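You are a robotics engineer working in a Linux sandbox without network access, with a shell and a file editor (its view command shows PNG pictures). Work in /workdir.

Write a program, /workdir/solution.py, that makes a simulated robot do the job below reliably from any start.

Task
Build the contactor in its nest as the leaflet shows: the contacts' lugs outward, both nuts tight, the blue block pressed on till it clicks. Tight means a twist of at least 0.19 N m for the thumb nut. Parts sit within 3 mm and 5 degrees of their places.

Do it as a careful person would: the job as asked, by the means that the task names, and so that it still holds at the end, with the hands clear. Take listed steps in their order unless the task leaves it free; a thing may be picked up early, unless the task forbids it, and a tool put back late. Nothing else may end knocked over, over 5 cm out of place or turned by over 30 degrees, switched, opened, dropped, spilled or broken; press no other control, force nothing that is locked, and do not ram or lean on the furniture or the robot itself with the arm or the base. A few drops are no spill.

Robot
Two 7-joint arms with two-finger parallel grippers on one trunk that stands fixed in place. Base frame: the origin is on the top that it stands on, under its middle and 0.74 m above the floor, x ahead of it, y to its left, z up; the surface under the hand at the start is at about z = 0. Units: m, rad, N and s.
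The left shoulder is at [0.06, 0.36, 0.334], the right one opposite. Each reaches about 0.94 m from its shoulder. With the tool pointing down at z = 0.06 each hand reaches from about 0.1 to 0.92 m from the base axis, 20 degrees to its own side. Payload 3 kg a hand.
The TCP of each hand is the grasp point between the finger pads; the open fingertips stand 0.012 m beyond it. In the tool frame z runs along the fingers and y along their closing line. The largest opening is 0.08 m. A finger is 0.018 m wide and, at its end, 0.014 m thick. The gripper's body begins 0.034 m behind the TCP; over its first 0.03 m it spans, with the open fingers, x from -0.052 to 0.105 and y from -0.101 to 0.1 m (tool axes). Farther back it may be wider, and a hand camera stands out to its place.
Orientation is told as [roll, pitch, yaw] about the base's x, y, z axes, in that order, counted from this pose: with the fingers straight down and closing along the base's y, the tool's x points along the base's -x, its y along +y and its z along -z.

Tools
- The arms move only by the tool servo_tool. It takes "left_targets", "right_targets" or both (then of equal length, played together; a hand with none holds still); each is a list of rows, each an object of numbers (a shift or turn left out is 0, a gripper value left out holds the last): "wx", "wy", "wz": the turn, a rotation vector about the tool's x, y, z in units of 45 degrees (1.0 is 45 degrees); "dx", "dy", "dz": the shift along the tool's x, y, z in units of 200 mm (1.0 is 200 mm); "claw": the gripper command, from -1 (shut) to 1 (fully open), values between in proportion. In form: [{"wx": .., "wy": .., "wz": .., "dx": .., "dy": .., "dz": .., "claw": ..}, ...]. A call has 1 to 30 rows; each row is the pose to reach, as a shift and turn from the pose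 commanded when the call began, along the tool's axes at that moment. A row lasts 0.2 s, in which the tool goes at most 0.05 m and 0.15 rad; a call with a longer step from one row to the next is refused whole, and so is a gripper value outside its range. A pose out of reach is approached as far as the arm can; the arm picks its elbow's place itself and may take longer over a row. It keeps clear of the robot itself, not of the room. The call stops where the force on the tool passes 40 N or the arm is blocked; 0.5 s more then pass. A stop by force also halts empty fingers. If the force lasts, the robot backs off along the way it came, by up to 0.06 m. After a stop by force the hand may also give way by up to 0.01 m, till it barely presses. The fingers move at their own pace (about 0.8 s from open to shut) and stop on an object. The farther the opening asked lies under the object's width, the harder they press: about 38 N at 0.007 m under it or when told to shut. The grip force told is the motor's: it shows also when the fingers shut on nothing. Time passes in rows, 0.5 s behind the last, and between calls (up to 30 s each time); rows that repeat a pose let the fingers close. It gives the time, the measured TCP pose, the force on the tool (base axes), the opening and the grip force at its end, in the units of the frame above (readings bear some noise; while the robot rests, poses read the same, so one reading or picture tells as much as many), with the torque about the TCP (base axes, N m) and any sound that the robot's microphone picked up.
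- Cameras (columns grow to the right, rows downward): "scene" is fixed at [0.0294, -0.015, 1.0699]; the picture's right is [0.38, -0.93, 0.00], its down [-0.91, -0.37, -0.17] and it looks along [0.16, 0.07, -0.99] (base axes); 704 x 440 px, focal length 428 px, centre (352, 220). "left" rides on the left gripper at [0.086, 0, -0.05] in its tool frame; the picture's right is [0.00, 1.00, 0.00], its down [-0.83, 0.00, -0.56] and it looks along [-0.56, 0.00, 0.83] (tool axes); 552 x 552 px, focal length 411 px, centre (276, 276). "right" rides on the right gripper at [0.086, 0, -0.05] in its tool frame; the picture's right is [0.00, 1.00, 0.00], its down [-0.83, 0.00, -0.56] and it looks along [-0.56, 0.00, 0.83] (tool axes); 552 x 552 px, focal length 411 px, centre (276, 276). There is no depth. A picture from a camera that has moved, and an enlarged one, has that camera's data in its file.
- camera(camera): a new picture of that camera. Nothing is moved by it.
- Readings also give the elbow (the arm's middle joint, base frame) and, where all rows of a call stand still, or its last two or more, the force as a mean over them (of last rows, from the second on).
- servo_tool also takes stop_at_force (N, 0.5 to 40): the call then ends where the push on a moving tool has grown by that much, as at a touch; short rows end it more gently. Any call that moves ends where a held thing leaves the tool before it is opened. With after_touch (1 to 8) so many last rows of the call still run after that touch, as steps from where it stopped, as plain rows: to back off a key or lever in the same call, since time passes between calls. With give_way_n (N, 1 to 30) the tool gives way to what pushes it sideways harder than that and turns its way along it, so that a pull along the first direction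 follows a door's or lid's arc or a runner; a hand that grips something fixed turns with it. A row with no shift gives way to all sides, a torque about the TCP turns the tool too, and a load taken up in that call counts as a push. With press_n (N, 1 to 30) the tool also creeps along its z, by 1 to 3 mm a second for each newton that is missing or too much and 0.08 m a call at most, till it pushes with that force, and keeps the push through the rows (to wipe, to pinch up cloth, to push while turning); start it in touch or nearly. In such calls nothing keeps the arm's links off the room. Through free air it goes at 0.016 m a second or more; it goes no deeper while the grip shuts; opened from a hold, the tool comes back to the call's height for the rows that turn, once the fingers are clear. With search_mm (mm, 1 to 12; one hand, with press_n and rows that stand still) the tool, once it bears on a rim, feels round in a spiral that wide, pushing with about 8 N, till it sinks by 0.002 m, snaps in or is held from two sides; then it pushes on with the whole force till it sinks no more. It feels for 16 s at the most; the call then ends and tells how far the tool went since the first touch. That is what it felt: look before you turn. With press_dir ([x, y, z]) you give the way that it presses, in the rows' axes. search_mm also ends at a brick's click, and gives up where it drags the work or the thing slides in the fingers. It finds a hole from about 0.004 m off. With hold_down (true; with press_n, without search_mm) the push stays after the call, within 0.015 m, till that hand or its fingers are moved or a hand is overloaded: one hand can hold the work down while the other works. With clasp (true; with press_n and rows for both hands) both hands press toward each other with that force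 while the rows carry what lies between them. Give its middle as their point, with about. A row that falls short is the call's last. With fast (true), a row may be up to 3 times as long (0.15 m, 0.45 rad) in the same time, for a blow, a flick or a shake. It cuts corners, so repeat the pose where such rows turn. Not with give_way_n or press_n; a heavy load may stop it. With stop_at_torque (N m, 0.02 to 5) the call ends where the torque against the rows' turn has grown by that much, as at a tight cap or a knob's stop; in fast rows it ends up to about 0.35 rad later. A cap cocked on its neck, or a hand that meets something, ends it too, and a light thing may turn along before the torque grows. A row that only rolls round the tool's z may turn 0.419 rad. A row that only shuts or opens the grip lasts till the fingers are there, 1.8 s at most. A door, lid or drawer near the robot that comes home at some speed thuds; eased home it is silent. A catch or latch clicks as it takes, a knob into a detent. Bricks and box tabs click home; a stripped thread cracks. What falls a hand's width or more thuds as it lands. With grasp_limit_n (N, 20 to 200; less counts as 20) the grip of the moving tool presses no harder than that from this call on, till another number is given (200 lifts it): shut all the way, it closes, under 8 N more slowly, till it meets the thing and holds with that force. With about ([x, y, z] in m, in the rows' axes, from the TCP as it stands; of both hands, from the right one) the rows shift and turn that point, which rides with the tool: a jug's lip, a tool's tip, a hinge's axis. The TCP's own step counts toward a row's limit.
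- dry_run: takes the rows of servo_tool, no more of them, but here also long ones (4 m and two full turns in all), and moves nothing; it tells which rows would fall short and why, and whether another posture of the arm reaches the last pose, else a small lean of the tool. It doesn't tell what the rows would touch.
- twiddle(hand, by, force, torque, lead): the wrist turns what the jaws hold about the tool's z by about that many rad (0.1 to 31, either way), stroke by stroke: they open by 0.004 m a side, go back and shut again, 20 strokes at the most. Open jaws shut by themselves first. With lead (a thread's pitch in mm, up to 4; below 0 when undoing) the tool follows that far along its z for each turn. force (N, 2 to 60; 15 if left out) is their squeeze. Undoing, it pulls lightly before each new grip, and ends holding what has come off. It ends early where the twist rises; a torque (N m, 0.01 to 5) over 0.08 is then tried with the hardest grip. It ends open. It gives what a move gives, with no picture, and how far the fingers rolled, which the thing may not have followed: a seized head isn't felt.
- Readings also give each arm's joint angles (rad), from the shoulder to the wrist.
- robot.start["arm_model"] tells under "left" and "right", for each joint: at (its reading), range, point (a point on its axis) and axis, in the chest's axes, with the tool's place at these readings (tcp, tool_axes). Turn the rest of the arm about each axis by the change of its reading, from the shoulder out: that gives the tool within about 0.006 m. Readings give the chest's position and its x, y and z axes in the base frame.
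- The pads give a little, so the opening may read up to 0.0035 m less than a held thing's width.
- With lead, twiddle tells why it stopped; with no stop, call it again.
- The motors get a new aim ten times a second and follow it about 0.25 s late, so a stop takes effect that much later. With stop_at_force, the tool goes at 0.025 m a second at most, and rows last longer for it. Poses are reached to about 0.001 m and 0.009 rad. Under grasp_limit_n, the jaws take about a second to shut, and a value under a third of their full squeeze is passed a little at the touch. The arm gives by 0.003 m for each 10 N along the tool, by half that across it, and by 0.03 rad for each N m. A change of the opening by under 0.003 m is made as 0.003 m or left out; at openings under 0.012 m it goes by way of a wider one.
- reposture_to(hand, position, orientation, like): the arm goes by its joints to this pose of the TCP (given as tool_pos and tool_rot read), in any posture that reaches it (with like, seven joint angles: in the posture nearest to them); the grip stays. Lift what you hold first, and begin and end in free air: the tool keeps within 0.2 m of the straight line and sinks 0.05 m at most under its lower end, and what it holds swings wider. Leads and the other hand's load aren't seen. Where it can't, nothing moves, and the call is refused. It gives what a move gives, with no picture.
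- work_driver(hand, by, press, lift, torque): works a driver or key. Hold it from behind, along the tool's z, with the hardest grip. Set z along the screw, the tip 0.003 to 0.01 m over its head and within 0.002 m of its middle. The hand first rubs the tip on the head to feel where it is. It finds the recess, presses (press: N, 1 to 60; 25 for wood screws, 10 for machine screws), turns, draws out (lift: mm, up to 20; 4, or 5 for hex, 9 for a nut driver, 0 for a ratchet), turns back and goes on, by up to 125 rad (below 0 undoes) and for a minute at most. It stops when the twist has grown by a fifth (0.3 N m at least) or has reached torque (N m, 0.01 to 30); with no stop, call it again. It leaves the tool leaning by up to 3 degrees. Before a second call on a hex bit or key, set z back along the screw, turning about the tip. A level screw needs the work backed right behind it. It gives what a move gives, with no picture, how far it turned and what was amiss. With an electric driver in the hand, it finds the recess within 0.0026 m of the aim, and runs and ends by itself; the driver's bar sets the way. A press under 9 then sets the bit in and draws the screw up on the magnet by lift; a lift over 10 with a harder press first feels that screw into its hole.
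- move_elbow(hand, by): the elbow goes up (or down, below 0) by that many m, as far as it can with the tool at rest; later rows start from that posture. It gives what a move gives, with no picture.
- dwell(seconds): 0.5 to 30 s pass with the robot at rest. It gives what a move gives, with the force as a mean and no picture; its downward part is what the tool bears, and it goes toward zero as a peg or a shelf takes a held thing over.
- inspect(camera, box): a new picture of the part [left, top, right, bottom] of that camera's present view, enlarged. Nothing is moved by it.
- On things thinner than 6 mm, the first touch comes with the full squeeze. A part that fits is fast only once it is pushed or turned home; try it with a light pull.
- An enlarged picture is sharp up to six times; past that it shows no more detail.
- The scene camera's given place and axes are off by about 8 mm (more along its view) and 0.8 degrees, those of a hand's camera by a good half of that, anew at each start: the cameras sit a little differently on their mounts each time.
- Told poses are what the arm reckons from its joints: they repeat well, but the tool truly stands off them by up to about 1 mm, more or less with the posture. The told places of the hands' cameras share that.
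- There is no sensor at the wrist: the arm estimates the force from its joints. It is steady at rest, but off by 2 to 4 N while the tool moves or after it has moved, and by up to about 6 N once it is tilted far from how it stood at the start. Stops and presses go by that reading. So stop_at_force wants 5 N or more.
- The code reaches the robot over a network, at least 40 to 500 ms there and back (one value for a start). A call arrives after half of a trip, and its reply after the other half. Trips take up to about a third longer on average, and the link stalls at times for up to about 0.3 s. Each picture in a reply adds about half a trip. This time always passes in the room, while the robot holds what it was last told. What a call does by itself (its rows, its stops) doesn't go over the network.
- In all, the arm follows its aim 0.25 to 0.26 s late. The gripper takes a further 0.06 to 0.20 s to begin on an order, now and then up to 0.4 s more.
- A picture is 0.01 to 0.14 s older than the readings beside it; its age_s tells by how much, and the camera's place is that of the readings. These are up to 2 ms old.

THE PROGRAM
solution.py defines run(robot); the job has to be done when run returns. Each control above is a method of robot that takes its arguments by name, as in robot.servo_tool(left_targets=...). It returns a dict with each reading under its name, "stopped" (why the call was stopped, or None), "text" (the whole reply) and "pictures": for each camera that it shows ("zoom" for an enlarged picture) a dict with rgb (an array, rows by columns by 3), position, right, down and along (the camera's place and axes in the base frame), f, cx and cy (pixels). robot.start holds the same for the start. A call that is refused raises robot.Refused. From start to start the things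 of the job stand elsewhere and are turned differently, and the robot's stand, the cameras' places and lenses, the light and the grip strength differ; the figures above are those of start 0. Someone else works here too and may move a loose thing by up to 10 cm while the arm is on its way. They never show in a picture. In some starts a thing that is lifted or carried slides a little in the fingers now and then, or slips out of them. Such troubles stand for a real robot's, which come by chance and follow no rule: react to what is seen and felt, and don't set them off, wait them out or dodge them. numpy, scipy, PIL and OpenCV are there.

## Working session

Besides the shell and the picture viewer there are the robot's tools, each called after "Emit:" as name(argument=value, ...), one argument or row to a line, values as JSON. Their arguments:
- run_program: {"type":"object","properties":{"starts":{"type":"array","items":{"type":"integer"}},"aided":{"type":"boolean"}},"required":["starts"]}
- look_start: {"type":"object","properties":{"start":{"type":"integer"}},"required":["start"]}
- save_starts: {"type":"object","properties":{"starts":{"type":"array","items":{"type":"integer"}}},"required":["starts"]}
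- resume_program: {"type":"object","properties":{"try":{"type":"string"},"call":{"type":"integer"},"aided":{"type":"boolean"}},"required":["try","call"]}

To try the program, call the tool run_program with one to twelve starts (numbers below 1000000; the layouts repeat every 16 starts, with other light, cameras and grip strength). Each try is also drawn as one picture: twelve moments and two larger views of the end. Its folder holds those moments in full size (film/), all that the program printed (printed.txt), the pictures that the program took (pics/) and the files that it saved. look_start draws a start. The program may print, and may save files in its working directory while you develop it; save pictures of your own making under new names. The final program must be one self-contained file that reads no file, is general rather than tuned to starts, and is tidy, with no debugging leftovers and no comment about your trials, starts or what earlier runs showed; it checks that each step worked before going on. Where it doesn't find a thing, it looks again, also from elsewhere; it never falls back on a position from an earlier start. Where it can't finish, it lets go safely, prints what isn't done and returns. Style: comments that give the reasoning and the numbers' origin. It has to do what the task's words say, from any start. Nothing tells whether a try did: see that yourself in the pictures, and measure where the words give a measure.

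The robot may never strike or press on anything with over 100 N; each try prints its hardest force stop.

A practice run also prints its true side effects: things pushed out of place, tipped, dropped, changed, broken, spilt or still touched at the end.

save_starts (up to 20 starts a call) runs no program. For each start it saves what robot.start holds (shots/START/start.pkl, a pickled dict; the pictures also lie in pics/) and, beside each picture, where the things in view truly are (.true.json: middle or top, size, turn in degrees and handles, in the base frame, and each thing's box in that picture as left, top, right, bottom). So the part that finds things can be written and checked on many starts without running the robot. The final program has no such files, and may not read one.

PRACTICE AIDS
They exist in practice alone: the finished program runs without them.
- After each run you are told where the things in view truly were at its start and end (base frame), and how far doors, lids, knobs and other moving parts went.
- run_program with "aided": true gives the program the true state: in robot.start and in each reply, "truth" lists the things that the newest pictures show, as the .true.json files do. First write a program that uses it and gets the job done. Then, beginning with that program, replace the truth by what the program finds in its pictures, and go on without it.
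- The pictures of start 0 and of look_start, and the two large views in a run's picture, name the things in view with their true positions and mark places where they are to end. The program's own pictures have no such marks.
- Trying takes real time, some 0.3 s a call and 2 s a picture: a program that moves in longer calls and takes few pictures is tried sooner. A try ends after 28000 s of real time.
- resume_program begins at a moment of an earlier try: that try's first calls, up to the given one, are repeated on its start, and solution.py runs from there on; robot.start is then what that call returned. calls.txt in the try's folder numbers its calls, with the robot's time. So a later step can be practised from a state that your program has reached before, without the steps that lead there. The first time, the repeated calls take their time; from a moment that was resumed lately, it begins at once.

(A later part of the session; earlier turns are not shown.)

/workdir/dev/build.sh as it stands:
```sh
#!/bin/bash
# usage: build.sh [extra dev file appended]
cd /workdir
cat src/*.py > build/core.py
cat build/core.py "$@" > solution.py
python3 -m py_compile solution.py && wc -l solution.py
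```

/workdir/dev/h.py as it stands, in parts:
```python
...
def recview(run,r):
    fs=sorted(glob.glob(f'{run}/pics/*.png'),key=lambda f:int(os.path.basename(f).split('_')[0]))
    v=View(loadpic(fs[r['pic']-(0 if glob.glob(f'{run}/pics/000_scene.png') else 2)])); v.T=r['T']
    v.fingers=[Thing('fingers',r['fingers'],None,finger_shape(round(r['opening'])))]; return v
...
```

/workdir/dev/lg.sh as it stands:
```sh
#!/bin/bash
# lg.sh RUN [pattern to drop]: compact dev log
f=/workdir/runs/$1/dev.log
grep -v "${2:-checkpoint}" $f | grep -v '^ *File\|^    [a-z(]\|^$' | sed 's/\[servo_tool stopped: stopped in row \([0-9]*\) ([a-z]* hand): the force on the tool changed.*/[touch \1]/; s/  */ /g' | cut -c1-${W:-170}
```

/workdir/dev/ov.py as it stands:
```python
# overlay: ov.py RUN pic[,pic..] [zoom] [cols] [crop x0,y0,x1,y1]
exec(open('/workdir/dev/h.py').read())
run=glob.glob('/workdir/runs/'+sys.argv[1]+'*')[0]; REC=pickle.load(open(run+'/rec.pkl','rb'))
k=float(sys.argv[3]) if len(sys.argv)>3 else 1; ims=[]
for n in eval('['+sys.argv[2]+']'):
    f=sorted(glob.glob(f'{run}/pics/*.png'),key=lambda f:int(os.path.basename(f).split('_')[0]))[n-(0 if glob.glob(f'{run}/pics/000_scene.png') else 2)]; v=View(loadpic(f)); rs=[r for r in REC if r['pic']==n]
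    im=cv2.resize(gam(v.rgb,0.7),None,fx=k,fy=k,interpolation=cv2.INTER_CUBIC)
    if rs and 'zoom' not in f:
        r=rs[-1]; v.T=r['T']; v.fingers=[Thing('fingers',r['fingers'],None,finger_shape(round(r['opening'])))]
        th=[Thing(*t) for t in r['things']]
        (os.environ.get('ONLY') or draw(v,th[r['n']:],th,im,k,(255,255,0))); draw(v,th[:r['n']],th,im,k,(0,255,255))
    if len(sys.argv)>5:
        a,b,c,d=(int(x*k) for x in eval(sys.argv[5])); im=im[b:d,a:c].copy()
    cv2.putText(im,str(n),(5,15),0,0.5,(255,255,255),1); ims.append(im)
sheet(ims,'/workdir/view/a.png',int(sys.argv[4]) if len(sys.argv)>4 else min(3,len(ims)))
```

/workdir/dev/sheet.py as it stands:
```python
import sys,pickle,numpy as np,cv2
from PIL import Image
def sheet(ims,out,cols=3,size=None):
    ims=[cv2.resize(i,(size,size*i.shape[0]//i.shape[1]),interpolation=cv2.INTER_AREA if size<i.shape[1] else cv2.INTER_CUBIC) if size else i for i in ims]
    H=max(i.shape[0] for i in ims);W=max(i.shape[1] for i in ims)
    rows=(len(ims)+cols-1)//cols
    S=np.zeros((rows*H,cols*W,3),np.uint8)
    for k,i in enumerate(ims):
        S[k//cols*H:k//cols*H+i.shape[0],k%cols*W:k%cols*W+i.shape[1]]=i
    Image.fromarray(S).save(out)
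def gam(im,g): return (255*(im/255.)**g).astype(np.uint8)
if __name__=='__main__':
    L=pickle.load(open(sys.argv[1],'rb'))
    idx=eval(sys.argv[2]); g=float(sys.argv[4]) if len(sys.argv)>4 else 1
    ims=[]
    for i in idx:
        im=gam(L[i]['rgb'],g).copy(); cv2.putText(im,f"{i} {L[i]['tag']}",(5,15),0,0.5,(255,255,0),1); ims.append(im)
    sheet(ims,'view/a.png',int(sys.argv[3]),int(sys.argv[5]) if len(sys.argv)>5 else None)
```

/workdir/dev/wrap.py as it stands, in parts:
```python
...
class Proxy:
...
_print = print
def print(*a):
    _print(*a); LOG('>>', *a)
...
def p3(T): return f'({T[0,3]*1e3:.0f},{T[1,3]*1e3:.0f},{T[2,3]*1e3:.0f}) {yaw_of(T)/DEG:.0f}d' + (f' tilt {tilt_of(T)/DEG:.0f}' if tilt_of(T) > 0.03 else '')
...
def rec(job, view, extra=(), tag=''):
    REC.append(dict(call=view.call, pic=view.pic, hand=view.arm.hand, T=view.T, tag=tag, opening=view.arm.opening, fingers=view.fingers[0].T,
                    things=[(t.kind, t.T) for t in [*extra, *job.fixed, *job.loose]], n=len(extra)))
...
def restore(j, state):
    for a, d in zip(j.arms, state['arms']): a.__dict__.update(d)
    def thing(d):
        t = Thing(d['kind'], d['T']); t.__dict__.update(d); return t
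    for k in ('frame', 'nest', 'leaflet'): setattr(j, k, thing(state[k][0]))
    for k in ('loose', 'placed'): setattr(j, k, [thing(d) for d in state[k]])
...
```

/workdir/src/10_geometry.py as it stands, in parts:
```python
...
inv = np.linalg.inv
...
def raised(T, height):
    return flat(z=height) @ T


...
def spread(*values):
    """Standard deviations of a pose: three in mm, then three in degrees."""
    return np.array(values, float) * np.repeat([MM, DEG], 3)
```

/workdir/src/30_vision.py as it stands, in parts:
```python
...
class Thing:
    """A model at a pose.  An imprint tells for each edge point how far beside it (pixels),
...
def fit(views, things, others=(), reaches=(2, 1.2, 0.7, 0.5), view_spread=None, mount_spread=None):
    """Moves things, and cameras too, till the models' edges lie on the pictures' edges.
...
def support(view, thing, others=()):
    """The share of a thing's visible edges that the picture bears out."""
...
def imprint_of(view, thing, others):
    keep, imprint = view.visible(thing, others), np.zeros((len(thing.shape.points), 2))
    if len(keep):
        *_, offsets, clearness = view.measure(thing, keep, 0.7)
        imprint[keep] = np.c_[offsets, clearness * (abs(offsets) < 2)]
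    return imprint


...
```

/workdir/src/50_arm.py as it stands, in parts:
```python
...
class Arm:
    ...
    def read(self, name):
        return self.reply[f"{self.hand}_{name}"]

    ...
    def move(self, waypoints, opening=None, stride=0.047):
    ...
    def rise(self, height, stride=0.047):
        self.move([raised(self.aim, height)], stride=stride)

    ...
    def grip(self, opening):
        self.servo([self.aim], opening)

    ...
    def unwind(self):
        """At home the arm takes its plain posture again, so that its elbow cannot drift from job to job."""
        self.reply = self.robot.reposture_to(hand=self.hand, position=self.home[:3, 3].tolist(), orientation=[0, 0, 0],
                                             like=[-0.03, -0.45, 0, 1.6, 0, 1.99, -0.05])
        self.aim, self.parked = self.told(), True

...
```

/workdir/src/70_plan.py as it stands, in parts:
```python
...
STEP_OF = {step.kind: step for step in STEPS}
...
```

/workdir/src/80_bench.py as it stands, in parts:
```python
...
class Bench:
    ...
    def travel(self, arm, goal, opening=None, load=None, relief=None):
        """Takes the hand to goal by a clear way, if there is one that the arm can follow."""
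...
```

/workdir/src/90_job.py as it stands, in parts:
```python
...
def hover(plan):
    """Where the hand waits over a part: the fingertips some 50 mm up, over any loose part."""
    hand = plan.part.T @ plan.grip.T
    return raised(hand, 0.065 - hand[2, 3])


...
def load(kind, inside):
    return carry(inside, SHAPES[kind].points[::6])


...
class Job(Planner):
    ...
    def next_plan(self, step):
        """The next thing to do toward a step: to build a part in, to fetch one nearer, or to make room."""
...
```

View /workdir/view/a.png

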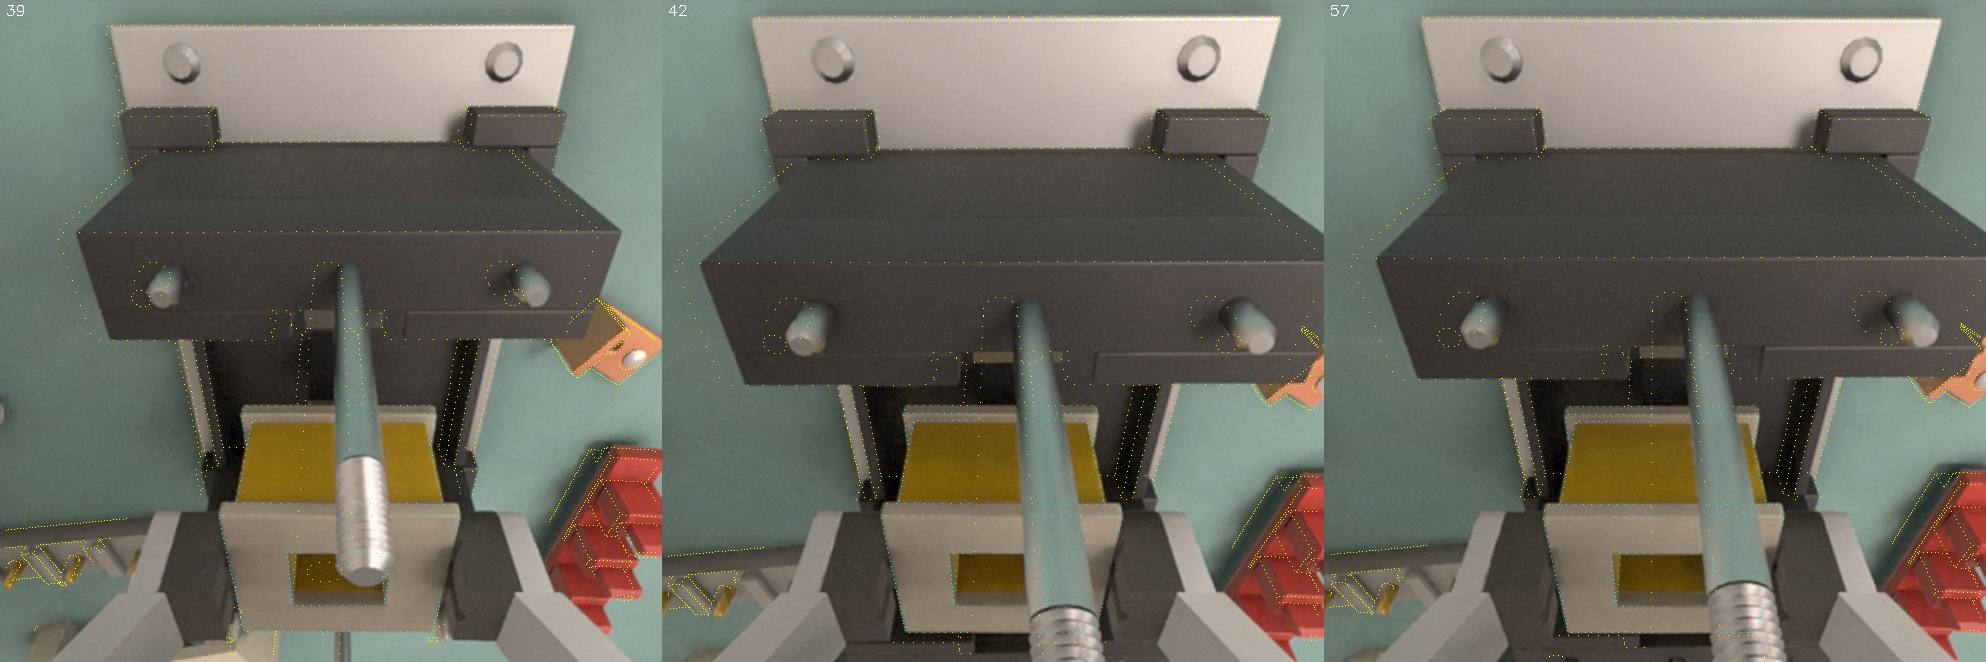

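```bash
cd /workdir && echo == 3; sed -n '534,548p' runs/020_start3/calls.txt; echo == 7; dev/lg.sh 020_start7 | tail -n 28 | head -20; sed -n '212,228p' runs/020_start7/calls.txt;  echo == 8; dev/lg.sh 020_start8 | tail -n 40 | head -34
```

```text
== 3
534 691.0 s servo_tool
535 692.5 s servo_tool
536 692.6 s camera
537 693.0 s dry_run
538 699.5 s servo_tool
539 700.3 s reposture_to
540 700.4 s dry_run
541 700.6 s dry_run
542 707.4 s servo_tool
543 709.8 s servo_tool
544 709.9 s camera
545 711.3 s servo_tool
546 712.1 s servo_tool
547 713.9 s servo_tool
== 7
 170 off 1.3 -0.5 48.5 -0.2 -0.1 0.1 frame sup 0.81 F [0.4, 0.9, -1.0]
 172 held -0.2 -0.4 -0.4 0.1 0.1 -0.2 sup 0.91 open 41.6 pic 52
 172 off 0.4 -0.3 40.5 -0.0 -0.1 0.1 frame sup 0.77 F [0.1, -0.3, -0.7]
 174 held -0.2 -0.4 -0.4 0.1 0.1 -0.2 sup 0.90 open 41.6 pic 53
 174 off 0.5 -0.3 37.2 -0.0 -0.0 0.1 frame sup 0.81 F [0.0, -0.7, -1.1]
 175 [touch 24]
 176 held -0.2 -0.4 -0.4 0.1 0.1 -0.2 sup 0.70 open 41.6 pic 54
 176 off 0.5 0.0 -0.1 -0.1 0.0 0.1 frame sup 0.75 F [1.0, 1.3, 0.8]
 179 SITS coil 0.7 -0.0 0.4 0.4 -0.1 -0.0 sup 0.99 pic 55
 180 [dry] row 7, 8 (row 7: the arm would meet the robot's body; short by 0.025 m and 0.0 rad; no clear po
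 181 [dry] row 7, 8 (row 7: the arm would meet the robot's body; short by 0.027 m and 0.0 rad; no clear po
 187 PICK carrier right (139,168,0) 20d w 73.8 hand (139,168,28) -70d -> MAT (440,-280,0) 60d drop 0
 197 took -0.3 -0.4 -0.8 -0.1 -0.0 0.5 z 0.7 sup 0.89 open 73.6 pic 58
 201 held -0.3 -0.5 -0.7 -0.1 0.0 0.4 sup 0.84 open 73.6 pic 59
 203 [touch 5]
 207 [dry] row 8, 9 (row 8: the arm would meet the robot's body; short by 0.027 m and 0.0 rad; no clear po
 208 [dry] row 6, 7, 8 (row 6: the arm would meet the robot's body; short by 0.009 m and 0.035 rad; anothe
 213 PICK spring left (144,271,0) -0d w 31.6 hand (150,269,21) 160d tilt 55 -> MAT (300,220,0) 30d drop 0
 220 took 1.5 -0.1 -3.2 0.1 0.1 0.0 z 0.2 sup 0.57 open 29.6 pic 62
 221 >> Setback: the left arm stopped on its way: it fell short
212 312.8 s dry_run
213 317.4 s dry_run
214 317.7 s dry_run
215 323.7 s servo_tool
216 323.9 s camera
217 325.3 s servo_tool
218 326.6 s servo_tool
219 328.2 s servo_tool
220 328.4 s camera
221 329.6 s servo_tool
222 330.5 s servo_tool
223 331.4 s servo_tool
224 332.3 s servo_tool
225 333.3 s servo_tool
226 334.2 s servo_tool
== 8
 467 [dry] row 6, 7, 8, 9 (row 6: the arm would meet the robot's body; short by 0.011 m and 0.087 rad; ano
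 468 [dry] row 6, 7, 8 (row 6: the arm would meet the robot's body; short by 0.055 m and 0.105 rad; anothe
 470 PICK bridge left (74,-92,-0) 103d w 45.8 hand (75,-94,19) -77d tilt 15 -> MAT (140,-100,0) 120d drop 0
 478 took -1.0 -0.1 -0.5 0.2 0.0 1.1 z 0.4 sup 0.87 open 45.1 pic 144
 482 held -1.2 -0.1 -0.6 0.2 -0.2 1.0 sup 0.74 open 45.1 pic 145
 484 [touch 5]
 488 PICK bridge left (144,-100,0) 121d w 45.8 hand (144,-100,17) 121d -> (0,0,83) 0d drop 0.001
 496 took -0.5 -0.4 0.8 -0.1 0.1 -0.1 z 0.6 sup 0.83 open 45.4 pic 148
 500 held -0.7 -0.3 0.7 -0.1 -0.1 -0.1 sup 0.80 open 45.4 pic 149
 500 off 1.0 -1.0 25.0 0.2 -0.3 0.0 frame sup 0.64 F [-1.8, -1.3, 1.1]
 502 held -0.6 -0.3 0.8 -0.1 0.0 -0.2 sup 0.70 open 45.4 pic 150
 502 off -0.8 -0.1 19.2 -0.1 0.3 0.1 frame sup 0.68 F [-0.8, 0.9, 2.4]
 504 held -0.5 -0.3 0.8 -0.1 -0.1 -0.2 sup 0.76 open 45.4 pic 151
 504 off 0.8 0.2 14.8 -0.1 0.2 0.1 frame sup 0.72 F [-1.1, 0.4, 4.0]
 506 held -0.6 -0.4 0.8 -0.1 -0.1 -0.2 sup 0.81 open 45.4 pic 152
 506 off -0.6 -0.1 12.9 0.1 -0.2 0.1 frame sup 0.71 F [-1.5, 1.6, 1.7]
 508 held -0.5 -0.4 0.8 -0.1 0.0 -0.2 sup 0.82 open 45.4 pic 153
 508 off -0.0 -0.1 1.8 0.1 -0.2 0.2 frame sup 0.73 F [-1.5, 0.0, 2.3]
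 511 SITS bridge -0.2 0.3 -0.3 0.4 0.5 -0.9 sup 0.94 pic 154
 513 PICK bridge left (147,-235,0) 26d w 45.8 hand (149,-234,19) 26d tilt 15 -> MAT (180,-160,0) 30d drop 0
 520 took -1.0 -0.2 0.0 0.1 -0.2 -0.1 z 0.4 sup 0.93 open 45.1 pic 156
 524 held -1.2 -0.2 -0.1 0.1 -0.2 -0.1 sup 0.84 open 45.1 pic 157
 526 [touch 5]
 530 PICK bridge left (181,-160,0) 30d w 45.8 hand (181,-160,17) 30d -> (30,0,83) -0d drop 0.001
 537 took -0.4 -0.2 0.3 0.1 0.0 0.0 z 0.2 sup 0.83 open 45.4 pic 160
 541 held -0.4 -0.2 0.4 0.1 0.0 0.1 sup 0.60 open 45.4 pic 161
 541 off 1.5 0.2 25.8 -0.2 -0.1 0.3 frame sup 0.61 F [-3.1, 1.0, 0.8]
 543 held -13.8 0.0 2.3 0.4 -2.5 -0.5 sup 0.77 open 45.4 pic 162
 543 off -12.3 1.2 20.2 0.2 -2.6 -0.7 frame sup 0.74 F [-1.8, 0.8, 1.4]
 545 held -23.3 0.7 -6.5 1.6 -13.7 -2.8 sup 0.77 open 45.4 pic 163
 545 >> Setback: the bridge hangs askew in the fingers
 550 held -31.1 1.2 -17.5 0.9 -49.6 -0.2 sup 0.86 open 45.4 pic 164
 550 >> Setback: the spot for the bridge is not bare
 551 >> Setback: there is no spot to set the bridge down
```

```bash
cd /workdir && ONLY=1 python3 dev/ov.py 020_start8 160,161,162,163,164 1.3 3 100,200,452,552
```

```text
(no output)
```

View /workdir/view/a.png

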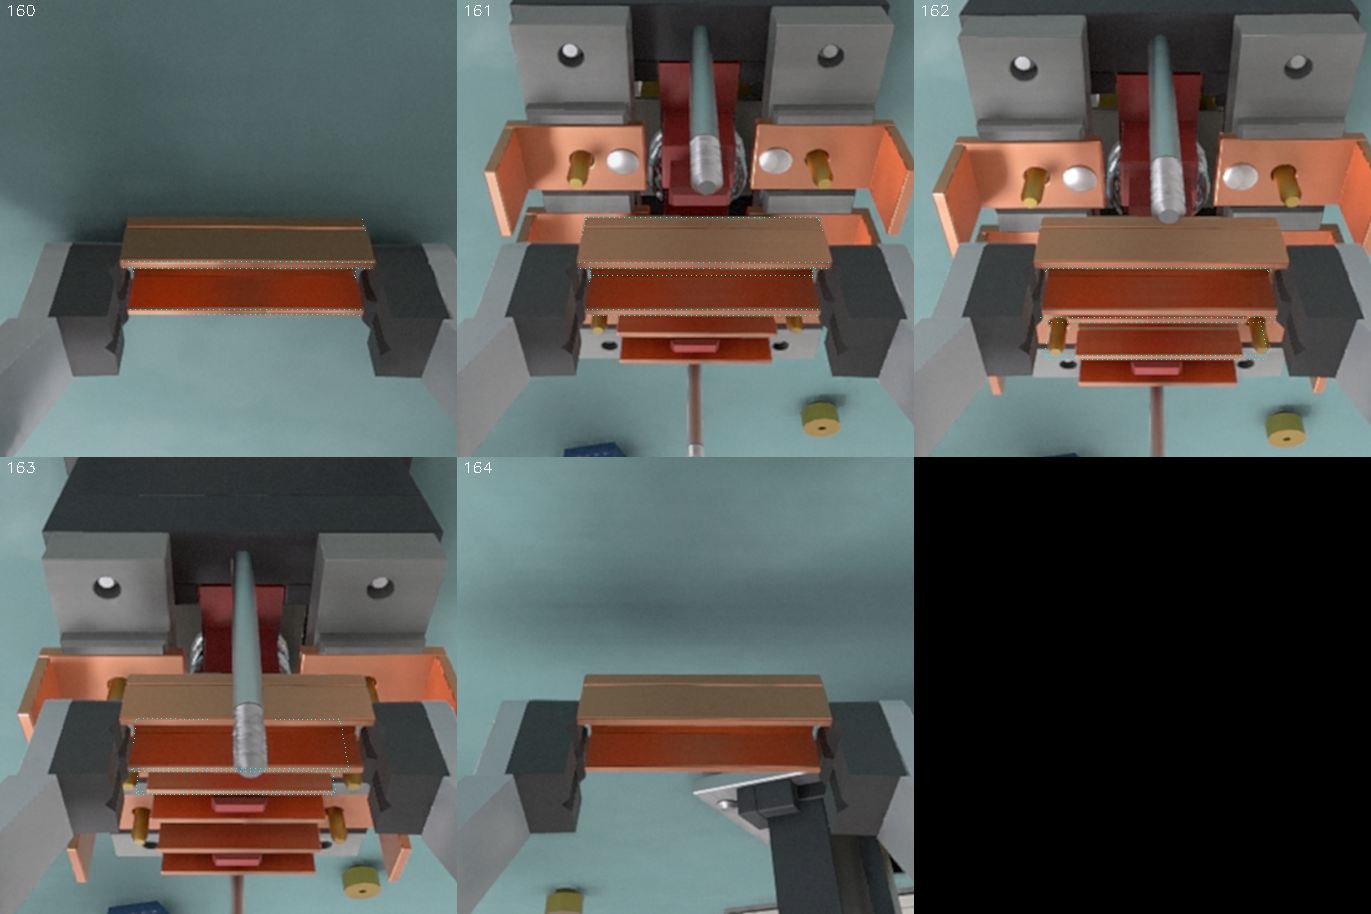

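```bash
cd /workdir && cat dev/t_held.py; cat > dev/t_unmoved.py <<'E'
# unmoved support of held parts in recorded runs
exec(open('/workdir/dev/h.py').read())
import re
for run in sorted(sum((glob.glob('/workdir/runs/'+a+'*') for a in sys.argv[1:]),[])):
    if not os.path.exists(run+'/rec.pkl'): continue
    REC=pickle.load(open(run+'/rec.pkl','rb')); took={int(m) for m in re.findall(r'took.*pic (\d+)',open(run+'/dev.log').read())}
    out=[]
    for r in REC:
        if r['tag']!='held': continue
        v=recview(run,r); th=[Thing(*t) for t in r['things']]; others=[t for t in th[1:] if t.kind in('frame','nest') or t.T[2,3]>0.01]
        part=th[0]
        if r['pic'] in took:
            inside=inv(r['fingers'])@part.T; imp=imprint_of(v,part,others); out.append('|'+part.kind[:4]); continue
        p=Thing(part.kind,r['fingers']@inside,imp)
        freedom = np.kron(np.eye(2), abs(inside[:3, :3].T)) @ spread(2, 0.6, 2, 0.6, 2, 1.4)
        fit([v], {p: 0.15 * freedom}, others, (0.7, 0.5, 0.3, 0.2))
        s=support(v,p,others); out.append('%d'%(s*100)+('(p%d)'%r['pic'] if s<0.55 else ''))
    print(os.path.basename(run),' '.join(out))
E
python3 dev/t_unmoved.py 020 017
```

```text
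exec(open('/workdir/dev/h.py').read())
run=glob.glob('/workdir/runs/'+sys.argv[1]+'*')[0]; REC=[r for r in pickle.load(open(run+'/rec.pkl','rb')) if r['tag']=='held']
groups=[]; rng=np.random.default_rng(0)
for r in REC:
    if not groups or r['pic']-groups[-1][-1]['pic']>1: groups.append([])
    groups[-1].append(r)
for g in groups:
    r=g[0]; v=recview(run,r); kind,T=r['things'][0]; part=Thing(kind,T); inside0=inv(r['fingers'])@T
    imp=imprint_of(v,part,[]); inside=inside0; out=f'{kind}: '; t0=time.process_time()
    for r in g[1:4]:
        v=recview(run,r); others=[Thing(*t) for t in r['things'][1:] if t[0] in('frame','nest') or t[1][2,3]>0.008]
        slip=twist(rng.uniform(-1,1,6)*spread(4,0,3,0,8,2)*float(sys.argv[2]))
        part=Thing(kind,r['fingers']@slip@inside,imp); s1=follow(v,part,others)
        d=inv(r['fingers'])@part.T; dd=(d[:3,3]-inside0[:3,3])/MM; rr=untwist(d@inv(inside0))[3:]/DEG
        out+=f'[{s1:.2f}|'+' '.join(f'{x:.1f}' for x in dd)+'|'+' '.join(f'{x:.1f}' for x in rr)+'] '
    print(out,'%.1fs'%(time.process_time()-t0))
017_start0 |cont 89 |cont 73 |coil 62 63 60 62 64 65 |spri 57 58 58 55 |carr 66 |carr 64 70 63 67 |rail 82 80 82 82 |rail 82 |rail 71 73 71 72 73 |cont 83 86 87 88 86 79 |cont 88 90 92 89 91 80 |cont 67 75 77 79 80 75 |cont 86 |cont 68 70 68 69 66 71 |cont 74 74 75 76 |cont 77 74 77 78 |brid 82 78 84 72 |brid 88 76 76 68 |brid 49(p171) 64 64 72 |chut 86 |chut 88 86 86 93 |nut 73 67 66 82 |nut 97 |nut 85 92 90 87 86 |bloc 67 69 64 67 69
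017_start2 |cont 92 |coil 89 91 91 86 93 |spri 69 69 68 66 |carr 87 |carr 75 79 81 80 72 |rail 14(p61) 12(p62) 16(p63) 16(p64) |rail 81 79 78 77 |cont 80 88 90 87 86 84 |cont 79 80 82 87 |cont 36(p91) 31(p92) 27(p93) 32(p94) |cont 44(p98) 43(p99) 39(p100) 41(p101) 41(p102) |cont 84 74 77 78 89 |cont 82 88 89 88 94 |brid 81 82 82 83 |brid 77 77 66 71 |brid 81 |brid 38(p140) 39(p141) 39(p142) 31(p143) |chut 88 86 85 87 86 91 |nut 95 95 93 96 |nut 89 89 91 91 |bloc 73 85 80 82
020_start1 |cont 98 |chut 94 |coil 79 84 82 82 |spri 58 56 54(p47) 58
020_start14 |cont 80 |brid
020_start3 |cont 74 |cont 84 |bloc 88 |coil 85 83 81 79 |spri 62 63 62 63 64 |carr 85 |carr 83 80 80 83 78 77 |rail 87 85 87 88 |rail 68 64 67 66 |cont 84 85 75 83 69 |cont 51(p95) 58 61 61 63 |cont 65 73 71 71 |cont 82 83 81 76 |cont 84 86 77 82 81 80 |cont 86 |cont 88 84 85 88 |brid 82 83 85 84 85 85 85 85 84 |brid 76 |brid 81 79 82 81 |brid 81
020_start4 |coil 84 85 89 87 |spri 55 54(p37) 53(p38) 59 50(p40) 66 |carr 83 84 85 89 |rail 78 |rail 79 85 84 86 |rail 77 |rail 74 74 74 75 |cont 69 68 69 67 |cont 40(p82) 31(p83) 40(p84) 37(p85) 34(p86) 40(p87) |cont 70 62 71 71 |cont 84 |cont 79 82 81 80 |cont
020_start5 |cont 60 |brid
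020_start6 |cont 87 |coil 89 |coil 73 66 65 64 65 62 65 62 64 65 67 64 90 |coil 71 60 67 65 62 60 63 65 66 59 60 85 |coil 72 65 59 62 60 58 59 63 58 62 62 59 57 55 89 |coil 72 63 61 61 59 61 61 61 63 62 59 67 62 89 |coil 68 63 62 62 64 69 68 66 65 66 65 66 81 |coil 71 65 63 64 64 68 64 67 68 64 65 63 64 67
020_start7 |cont 90 |cont 89 |cont 96 |chut 93 |brid 70 |coil 87 89 89 83 |carr 83 |spri
020_start8 |cont 65 |brid 77 |cont 87 |coil 81 77 80 88 |spri 43(p49) 48(p50) 48(p51) 49(p52) 46(p53) 29(p54) |carr 42(p58) |carr 80 80 80 84 84 80 |rail 80 81 83 81 |rail 81 84 85 87 |cont 70 66 71 68 |cont 79 78 77 67 |cont 88 89 91 87 89 87 84 |cont 69 73 76 75 |cont 33(p117) 34(p118) 31(p119) 28(p120) 31(p121) 28(p122) 36(p123) |cont 92 |cont 87 88 90 81 |brid 87 86 91 88 |brid 74 |brid 79 69 75 80 82 |brid 84 |brid 60 65 70 77
```

```bash
cd /workdir && grep -h "took\|held" runs/017_start2/dev.log | grep "pic \(60\|61\|62\|90\|91\|92\|97\|98\|99\|139\|140\|141\)$"; grep -h "took\|held" runs/020_start4/dev.log | grep "pic \(81\|82\|83\)$";  grep -h "took\|held" runs/020_start8/dev.log | grep "pic \(48\|49\|50\|54\|57\|58\|116\|117\|118\)$"; cat runs/*/dev.log | grep " held " | awk '{ if (($3^2>6)||($5^2>6)||($7^2>6)) print }' | head -40
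```

```text
 179    took -0.1 -0.6 0.9 -0.1 -0.0 0.1 z 1.0 sup 0.71 open 64.0 pic 60
 183    held -0.7 -0.6 -0.4 -0.1 -1.3 5.8 sup 0.65 open 63.2 pic 61
 185    held -0.7 -0.6 -0.5 -0.1 -1.1 5.8 sup 0.72 open 63.2 pic 62
 267    took -0.4 -0.6 -0.4 -0.2 0.1 0.3 z 0.1 sup 0.73 open 2.0 pic 90
 271    held 2.5 -0.8 -2.8 -0.1 8.8 0.5 sup 0.74 open 2.0 pic 91
 273    held 2.5 -0.8 -2.9 -0.1 8.7 0.5 sup 0.71 open 2.0 pic 92
 292    took -0.1 -0.0 0.1 0.0 0.2 0.3 z 0.3 sup 0.84 open 2.0 pic 97
 296    held 0.5 0.1 -2.3 -0.0 0.7 0.1 sup 0.85 open 2.0 pic 98
 298    held 0.4 0.1 -2.3 -0.0 0.6 0.1 sup 0.83 open 2.0 pic 99
 421    took -0.4 0.0 -0.0 -0.0 0.2 0.1 z 0.1 sup 0.96 open 45.2 pic 139
 425    held -0.1 -0.1 -1.5 0.2 0.4 -0.2 sup 0.75 open 45.2 pic 140
 427    held -0.2 -0.1 -1.5 0.2 0.3 -0.2 sup 0.71 open 45.2 pic 141
 251    took -0.0 -0.1 0.2 0.1 0.4 0.3 z 0.2 sup 0.90 open 2.0 pic 81
 255    held 0.5 -0.0 -2.4 -0.3 2.6 0.8 sup 0.80 open 2.0 pic 82
 257    held 0.5 -0.0 -2.4 -0.3 2.6 0.7 sup 0.80 open 2.0 pic 83
 151    took 1.5 -1.5 -0.7 0.1 0.2 0.0 z -0.0 sup 0.65 open 30.3 pic 48
 155    held 1.4 -1.6 -0.7 0.2 0.3 0.0 sup 0.43 open 30.3 pic 49
 157    held 1.5 -1.7 -0.7 0.2 0.4 0.0 sup 0.49 open 30.3 pic 50
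 166    held 0.7 -1.4 -3.2 1.8 7.8 -0.1 sup 0.45 open 30.3 pic 54
 184    took 0.2 -0.9 0.8 0.5 -0.0 0.3 z 0.2 sup 0.70 open 4.6 pic 57
 188    held 0.7 -1.0 -0.5 0.5 4.7 -0.9 sup 0.70 open 4.6 pic 58
 377    took -0.1 -0.2 -0.7 0.1 -0.0 -0.5 z 0.4 sup 0.88 open 2.2 pic 116
 381    held -0.1 0.0 -2.3 -0.3 0.5 -0.5 sup 0.71 open 1.9 pic 117
 383    held -0.1 -0.0 -2.2 -0.3 0.5 -0.5 sup 0.74 open 1.9 pic 118
 144    held 0.1 -1.6 -2.9 -3.9 -1.2 -0.3 sup 0.78 open 41.3 pic 45
 146    held 0.1 -1.5 -2.9 -3.9 -1.3 -0.3 sup 0.74 open 41.3 pic 46
  14    held -0.2 -0.6 -1.5 0.3 -2.7 -0.3 sup 0.90 open 41.5 pic 6
  16    held -0.2 -0.6 -1.5 0.3 -2.7 -0.3 sup 0.87 open 41.5 pic 7
  18    held -0.2 -0.6 -1.5 0.3 -2.7 -0.3 sup 0.86 open 41.5 pic 8
  20    held -0.2 -0.6 -1.5 0.3 -2.7 -0.3 sup 0.88 open 41.5 pic 9
  22    held -0.2 -0.6 -1.5 0.3 -2.7 -0.3 sup 0.86 open 41.5 pic 10
  58    held -4.9 0.6 -2.9 -0.8 -4.9 1.0 sup 0.67 open 29.6 pic 16
  61    held -4.3 1.3 -2.9 -2.2 -4.9 2.9 sup 0.65 open 29.6 pic 17
 105    held -0.7 -0.5 -2.6 0.2 -0.3 -0.2 sup 0.86 open 17.4 pic 31
 107    held -0.7 -0.5 -2.6 0.2 -0.3 -0.2 sup 0.85 open 17.4 pic 32
 350    held 1.2 0.1 1.9 -0.2 -5.2 -0.5 sup 0.90 open 45.1 pic 108
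 352    held 1.1 0.1 1.9 -0.2 -5.3 -0.5 sup 0.87 open 45.1 pic 109
 354    held -14.5 0.2 -13.6 -0.1 -39.6 -0.4 sup 0.90 open 45.1 pic 110
 356    held -16.5 0.2 -15.2 -0.2 -40.2 -0.4 sup 0.86 open 45.2 pic 111
 358    held -16.7 0.2 -15.3 -0.2 -40.2 -0.3 sup 0.86 open 45.2 pic 112
 361    held -16.7 0.2 -15.3 -0.2 -40.1 -0.3 sup 0.84 open 45.2 pic 113
 345    held -4.6 1.1 -0.5 0.1 -28.1 -0.1 sup 0.52 open 17.5 pic 101
 347    held -3.8 1.2 -2.9 -0.2 -33.8 -0.5 sup 0.65 open 17.5 pic 102
 349    held -4.4 1.1 -3.2 -0.2 -35.5 -0.4 sup 0.65 open 17.5 pic 103
 351    held -4.8 1.4 -2.6 -0.3 -40.0 -0.8 sup 0.62 open 17.5 pic 104
 501    held -1.5 0.6 -1.6 -0.0 4.6 0.3 sup 0.81 open 45.4 pic 166
 523    held -3.1 -0.3 -2.8 -0.3 -5.3 0.0 sup 0.74 open 45.0 pic 171
 525    held -3.1 -0.4 -2.8 -0.3 -5.4 0.1 sup 0.72 open 45.0 pic 172
 527    held -3.1 -0.4 -2.9 -0.3 -5.4 0.1 sup 0.75 open 45.0 pic 173
 529    held -3.2 -0.4 -3.0 -0.3 -5.2 0.1 sup 0.69 open 45.0 pic 174
 670    held 2.5 -0.1 -0.2 -0.0 -0.1 -0.3 sup 0.69 open 39.3 pic 212
 674    held 2.5 -0.1 -0.2 -0.0 -0.1 -0.3 sup 0.69 open 39.3 pic 214
 676    held 2.5 -0.1 -0.2 -0.0 -0.1 -0.3 sup 0.67 open 39.3 pic 215
 678    held 2.6 -0.1 -0.2 -0.0 -0.1 -0.3 sup 0.77 open 39.3 pic 216
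 271    held 2.5 -0.8 -2.8 -0.1 8.8 0.5 sup 0.74 open 2.0 pic 91
 273    held 2.5 -0.8 -2.9 -0.1 8.7 0.5 sup 0.71 open 2.0 pic 92
 275    held 2.4 -0.8 -3.0 -0.1 8.8 0.4 sup 0.70 open 2.0 pic 93
 277    held 2.3 -0.8 -3.1 -0.1 8.8 0.4 sup 0.74 open 2.0 pic 94
 304    held 0.2 -0.0 -2.5 0.0 0.7 0.1 sup 0.78 open 2.0 pic 102
 525    held 3.1 -0.6 -0.0 0.1 -0.3 0.2 sup 0.68 open 39.4 pic 171
 527    held 3.0 -0.6 -0.0 0.1 -0.3 0.1 sup 0.80 open 39.4 pic 172
 529    held 3.0 -0.6 -0.1 0.1 -0.3 0.1 sup 0.78 open 39.4 pic 173
 531    held 3.0 -0.6 -0.1 0.1 -0.2 0.1 sup 0.76 open 39.4 pic 174
 100    [servo_tool stopped: stopped in row 3 (right hand): the held thing left the tool; the commanded pose is now the]
```

```bash
cd /workdir && cat > solution.py <<'E'
import numpy as np
def run(robot):
    s = robot.start
    print({k: s[k] for k in s if k.startswith('left_')})
    rows=[dict(dx=-np.sin(np.radians(55))*h/0.2*-1*-1*-1, dz=-np.cos(np.radians(55))*h/0.2) for h in (0.013,0.027,0.04,0.04)]
    from scipy.spatial.transform import Rotation
    R = Rotation.from_euler('xyz', s['left_tool_rot']).as_matrix() @ np.diag([-1,1,-1])
    def rows_for(v): return [dict(zip(('dx','dy','dz'), (R.T @ np.array(v) * k / 0.2).tolist())) for k in (1/3, 2/3, 1, 1)]
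    for v in [(0,0,0.04),(0.01,-0.01,0.04),(0.02,-0.02,0.04),(-0.01,0,0.04), (-R[:,2]*0.04)]:
        print(v, robot.dry_run(left_targets=rows_for(v))['text'][:400])
    print(robot.servo_tool(left_targets=rows_for((0,0,0.04)))['text'])
E
```

```text
(no output)
```

Emit:
resume_program(
  try="020_start7",
  call=220,
  aided=true,
)

```text
start 7: the program ran to its end; ended at 331 s after 6 calls; force stops 0; side effects: ct spring is still touched; picture: runs/021_start7/film.png
truly, at the start (base frame, m): magnet coil middle [0.29, 0.213, 0.014], turned 29.0 degrees; return spring middle [0.144, 0.272, 0.007], turned 133.0 degrees; contact carrier middle [0.138, 0.17, 0.02], turned 20.0 degrees; contact bridge middle [0.191, -0.173, 0.006], turned 18.0 degrees; contact bridge middle [0.459, -0.131, 0.006], turned -51.0 degrees; contact bridge middle [0.444, 0.089, 0.006], turned 93.0 degrees; terminal rail middle [0.262, 0.373, 0.011], turned -90.0 degrees; fixed contact middle [0.201, -0.01, 0.01], turned -168.0 degrees; fixed contact middle [0.507, -0.352, 0.01], turned -89.0 degrees; fixed contact middle [0.445, 0.017, 0.01], turned -165.0 degrees; terminal rail middle [0.416, 0.394, 0.011], turned -160.0 degrees; fixed contact middle [0.387, -0.165, 0.01], turned 0.0 degrees; fixed contact middle [0.384, 0.069, 0.01], turned 1.0 degrees; fixed contact middle [0.15, 0.097, 0.01], turned 130.0 degrees; arc chute middle [0.439, 0.185, 0.02], turned -78.0 degrees; thumb nut middle [0.213, -0.102, 0.007], turned -96.0 degrees
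truly, at the end (base frame, m): magnet coil middle [0.301, 0.05, 0.026], turned 0.0 degrees; return spring middle [0.141, 0.273, 0.017], turned 122.0 degrees; contact carrier middle [0.44, -0.279, 0.02], turned 60.0 degrees; contact bridge middle [0.191, -0.173, 0.006], turned 18.0 degrees; contact bridge middle [0.459, -0.131, 0.006], turned -51.0 degrees; contact bridge middle [0.398, 0.161, 0.006], turned 90.0 degrees; terminal rail middle [0.262, 0.373, 0.011], turned -90.0 degrees; fixed contact middle [0.179, -0.018, 0.01], turned -150.0 degrees; fixed contact middle [0.507, -0.352, 0.01], turned -89.0 degrees; fixed contact middle [0.321, -0.139, 0.01], turned 120.0 degrees; fixed contact middle [0.387, -0.165, 0.01], turned 0.0 degrees; fixed contact middle [0.459, -0.04, 0.01], turned 0.0 degrees; fixed contact middle [0.15, 0.097, 0.01], turned 130.0 degrees; arc chute middle [0.459, 0.262, 0.02], turned -90.0 degrees; thumb nut middle [0.213, -0.102, 0.007], turned -96.0 degrees; thumb nut middle [0.394, -0.074, 0.007], turned 47.0 degrees
{'left_tool_pos': [0.1504, 0.2695, 0.0222], 'left_tool_rot': [0.002, 0.962, -0.347], 'left_wrist_force': [-0.5, -2.8, 1.2], 'left_ft_torque': [0.31, -0.37, 0.12], 'left_opening': 0.0296, 'left_grasp_force': 43.7, 'left_joint angles': [-0.188, 0.447, 0.572, 2.861, -0.187, 0.883, 0.311], 'left_elbow': [0.2639, 0.353, 0.589]}
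(0, 0, 0.04) left hand would fall short: row 1, 2, 3, 4 (row 1: the arm would meet the robot's body; short by 0.003 m and 0.0 rad; no clear posture reaches the last pose from here; it does with the tool turned by [0.157, 0.14, -0.157] rad about the base axes)
(0.01, -0.01, 0.04) every row is in reach
(0.02, -0.02, 0.04) every row is in reach
(-0.01, 0, 0.04) left hand would fall short: row 1, 2, 3, 4 (row 1: the arm would meet the robot's body; short by 0.005 m and 0.0 rad; no clear posture reaches the last pose from here; it does with the tool turned by [0.332, 0.279, -0.297] rad about the base axes)
[ 0.03083043 -0.01123436  0.02287517] every row is in reach
time: 330.8
left_tool_pos: [0.1503, 0.2694, 0.0318]
left_tool_rot: [0.002, 0.962, -0.347]
left_wrist_force: [0.6, -3.3, 1.5]
left_ft_torque: [0.36, -0.21, -0.19]
left_opening: 0.0296
left_grasp_force: 44.1
left_joint angles: [-0.209, 0.401, 0.609, 2.876, -0.152, 0.908, 0.288]
left_elbow: [0.2521, 0.352, 0.598]
left hand out of reach, approached as far as the arm can: row 1 (row 1: the arm would meet the robot's body; short by 0.003 m and 0.0 rad)
right_tool_pos: [0.3999, -0.3802, 0.6802]
right_tool_rot: [0.0, 0.0, -0.002]
right_wrist_force: [0.4, 0.0, 0.4]
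right_ft_torque: [0.04, 0.07, 0.17]
right_opening: 0.08
right_grasp_force: 0.0
right_joint angles: [-0.04, -0.452, -0.01, 1.6, -0.005, 1.993, -0.051]
right_elbow: [-0.0042, -0.358, 0.654]
left joints allow a turn about the tool's z of: [1.047, 0.0]
chest position: [-0.0, -0.0, 0.3339]
chest axes: [[1.0, 0.0, 0.0], [0.0, 1.0, 0.0], [0.0, 0.0, 1.0]]
```

```bash
cd /workdir && ls runs/020_start3/state | tail -30 | tr '\n' ' '; cat > dev/e9.py <<'E'
def run(robot):
    global P, _log, JOB
    P = Proxy(robot); _log = open('dev.log', 'w')
    job = JOB = Job(P)
    for arm in job.arms:
        arm.rise(max(0.0, 0.4 - arm.aim[2, 3])); arm.unwind()
    st = pickle.load(open('/workdir/runs/020_start3/state/536.pkl', 'rb'))
    st['arms'] = [{}, {}]
    restore(job, st)
    plan = job.next_plan(STEP_OF['bridge']); arm = plan.arm
    _print(arm.hand, p3(hover(plan)))
    job.travel(arm, hover(plan), plan.grip.opening); _print(arm.reply['text'][:700])
    try: arm.move([raised(arm.aim, -0.033)])
    except Trouble as t: _print(t)
    _print(arm.reply['text'][:700])
E
dev/build.sh dev/wrap.py dev/e9.py
```

```text
111.pkl 131.pkl 152.pkl 175.pkl 193.pkl 219.pkl 240.pkl 267.pkl 291.pkl 314.pkl 341.pkl 362.pkl 389.pkl 413.pkl 438.pkl 473.pkl 491.pkl 514.pkl 536.pkl 60.pkl 84.pkl 93.pkl 1826 solution.py
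```

Emit:
run_program(
  starts=[3],
  aided=true,
)

```text
start 3: the program ran to its end; ended at 18 s after 9 calls; force stops 0; side effects: none; picture: runs/022_start3/film.png
truly, at the start (base frame, m): magnet coil middle [0.516, 0.261, 0.014], turned 5.0 degrees; return spring middle [0.322, 0.117, 0.007], turned -125.0 degrees; contact carrier middle [0.121, -0.027, 0.02], turned 84.0 degrees; contact bridge middle [0.217, -0.407, 0.006], turned -79.0 degrees; contact bridge middle [0.273, -0.227, 0.006], turned 174.0 degrees; contact bridge middle [0.209, -0.256, 0.006], turned -62.0 degrees; terminal rail middle [0.288, 0.267, 0.011], turned -107.0 degrees; fixed contact middle [0.406, -0.108, 0.01], turned -145.0 degrees; fixed contact middle [0.319, -0.189, 0.01], turned 154.0 degrees; fixed contact middle [0.269, -0.351, 0.01], turned 67.0 degrees; terminal rail middle [0.418, 0.19, 0.011], turned -72.0 degrees; fixed contact middle [0.369, -0.369, 0.01], turned 33.0 degrees; fixed contact middle [0.399, -0.26, 0.01], turned -88.0 degrees; fixed contact middle [0.372, -0.196, 0.01], turned 178.0 degrees; arc chute middle [0.119, 0.132, 0.02], turned -180.0 degrees; thumb nut middle [0.426, -0.448, 0.007], turned 121.0 degrees
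truly, at the end (base frame, m): magnet coil middle [0.516, 0.261, 0.014], turned 5.0 degrees; contact carrier middle [0.121, -0.027, 0.02], turned 84.0 degrees; contact bridge middle [0.217, -0.407, 0.006], turned -79.0 degrees; contact bridge middle [0.209, -0.256, 0.006], turned -62.0 degrees; fixed contact middle [0.406, -0.108, 0.01], turned -145.0 degrees; fixed contact middle [0.177, -0.368, 0.01], turned 60.0 degrees; fixed contact middle [0.369, -0.369, 0.01], turned 33.0 degrees; arc chute middle [0.119, 0.132, 0.02], turned -180.0 degrees; thumb nut middle [0.426, -0.448, 0.007], turned 121.0 degrees; thumb nut middle [0.179, -0.056, 0.007], turned 178.0 degrees; auxiliary block middle [0.443, -0.049, 0.013], turned 107.0 degrees; magnet frame middle [0.3, -0.05, 0.063], turned -90.0 degrees; leaflet middle [0.602, -0.03, 0.133], turned -90.0 degrees
left (320,-300,65) 90d
time: 16.5
left_tool_pos: [0.3181, -0.2989, 0.0635]
left_tool_rot: [-0.005, 0.002, -1.577]
left_wrist_force: [2.2, 1.5, -1.4]
left_ft_torque: [-0.15, 0.28, -0.01]
left_opening: 0.056
left_grasp_force: 0.0
left_joint angles: [0.803, 0.922, 0.492, 1.494, -0.513, 0.862, -0.106]
left_elbow: [0.2369, 0.12, 0.4669]
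right_tool_pos: [0.3998, -0.3802, 0.6798]
right_tool_rot: [0.0, 0.002, 0.002]
right_wrist_force: [-2.1, 0.7, -1.3]
right_ft_torque: [0.14, -0.06, -0.05]
right_opening: 0.08
right_grasp_force: 0.1
right_joint angles: [-0.028, -0.452, -0.019, 1.6, -0.009, 1.995, -0.049]
right_elbow: [-0.0041, -0.36, 0.6542]
left joints allow a turn about the tool's z of: [3.665, -2.793]
chest position: [-
time: 17.5
left_tool_pos: [0.3177, -0.2988, 0.0309]
left_tool_rot: [-0.005, 0.002, -1.577]
left_wrist_force: [1.3, 1.2, 0.7]
left_ft_torque: [-0.09, 0.13, 0.06]
left_opening: 0.056
left_grasp_force: 0.1
left_joint angles: [0.822, 0.981, 0.468, 1.471, -0.532, 0.82, -0.099]
left_elbow: [0.2401, 0.1121, 0.449]
right_tool_pos: [0.3998, -0.38, 0.6798]
right_tool_rot: [0.0, 0.002, 0.002]
right_wrist_force: [-2.0, 0.6, -1.3]
right_ft_torque: [0.15, -0.06, -0.05]
right_opening: 0.08
right_grasp_force: 0.0
right_joint angles: [-0.028, -0.452, -0.019, 1.6, -0.009, 1.995, -0.049]
right_elbow: [-0.0041, -0.36, 0.6542]
left joints allow a turn about the tool's z of: [3.665, -2.793]
chest position: [-0.00
```

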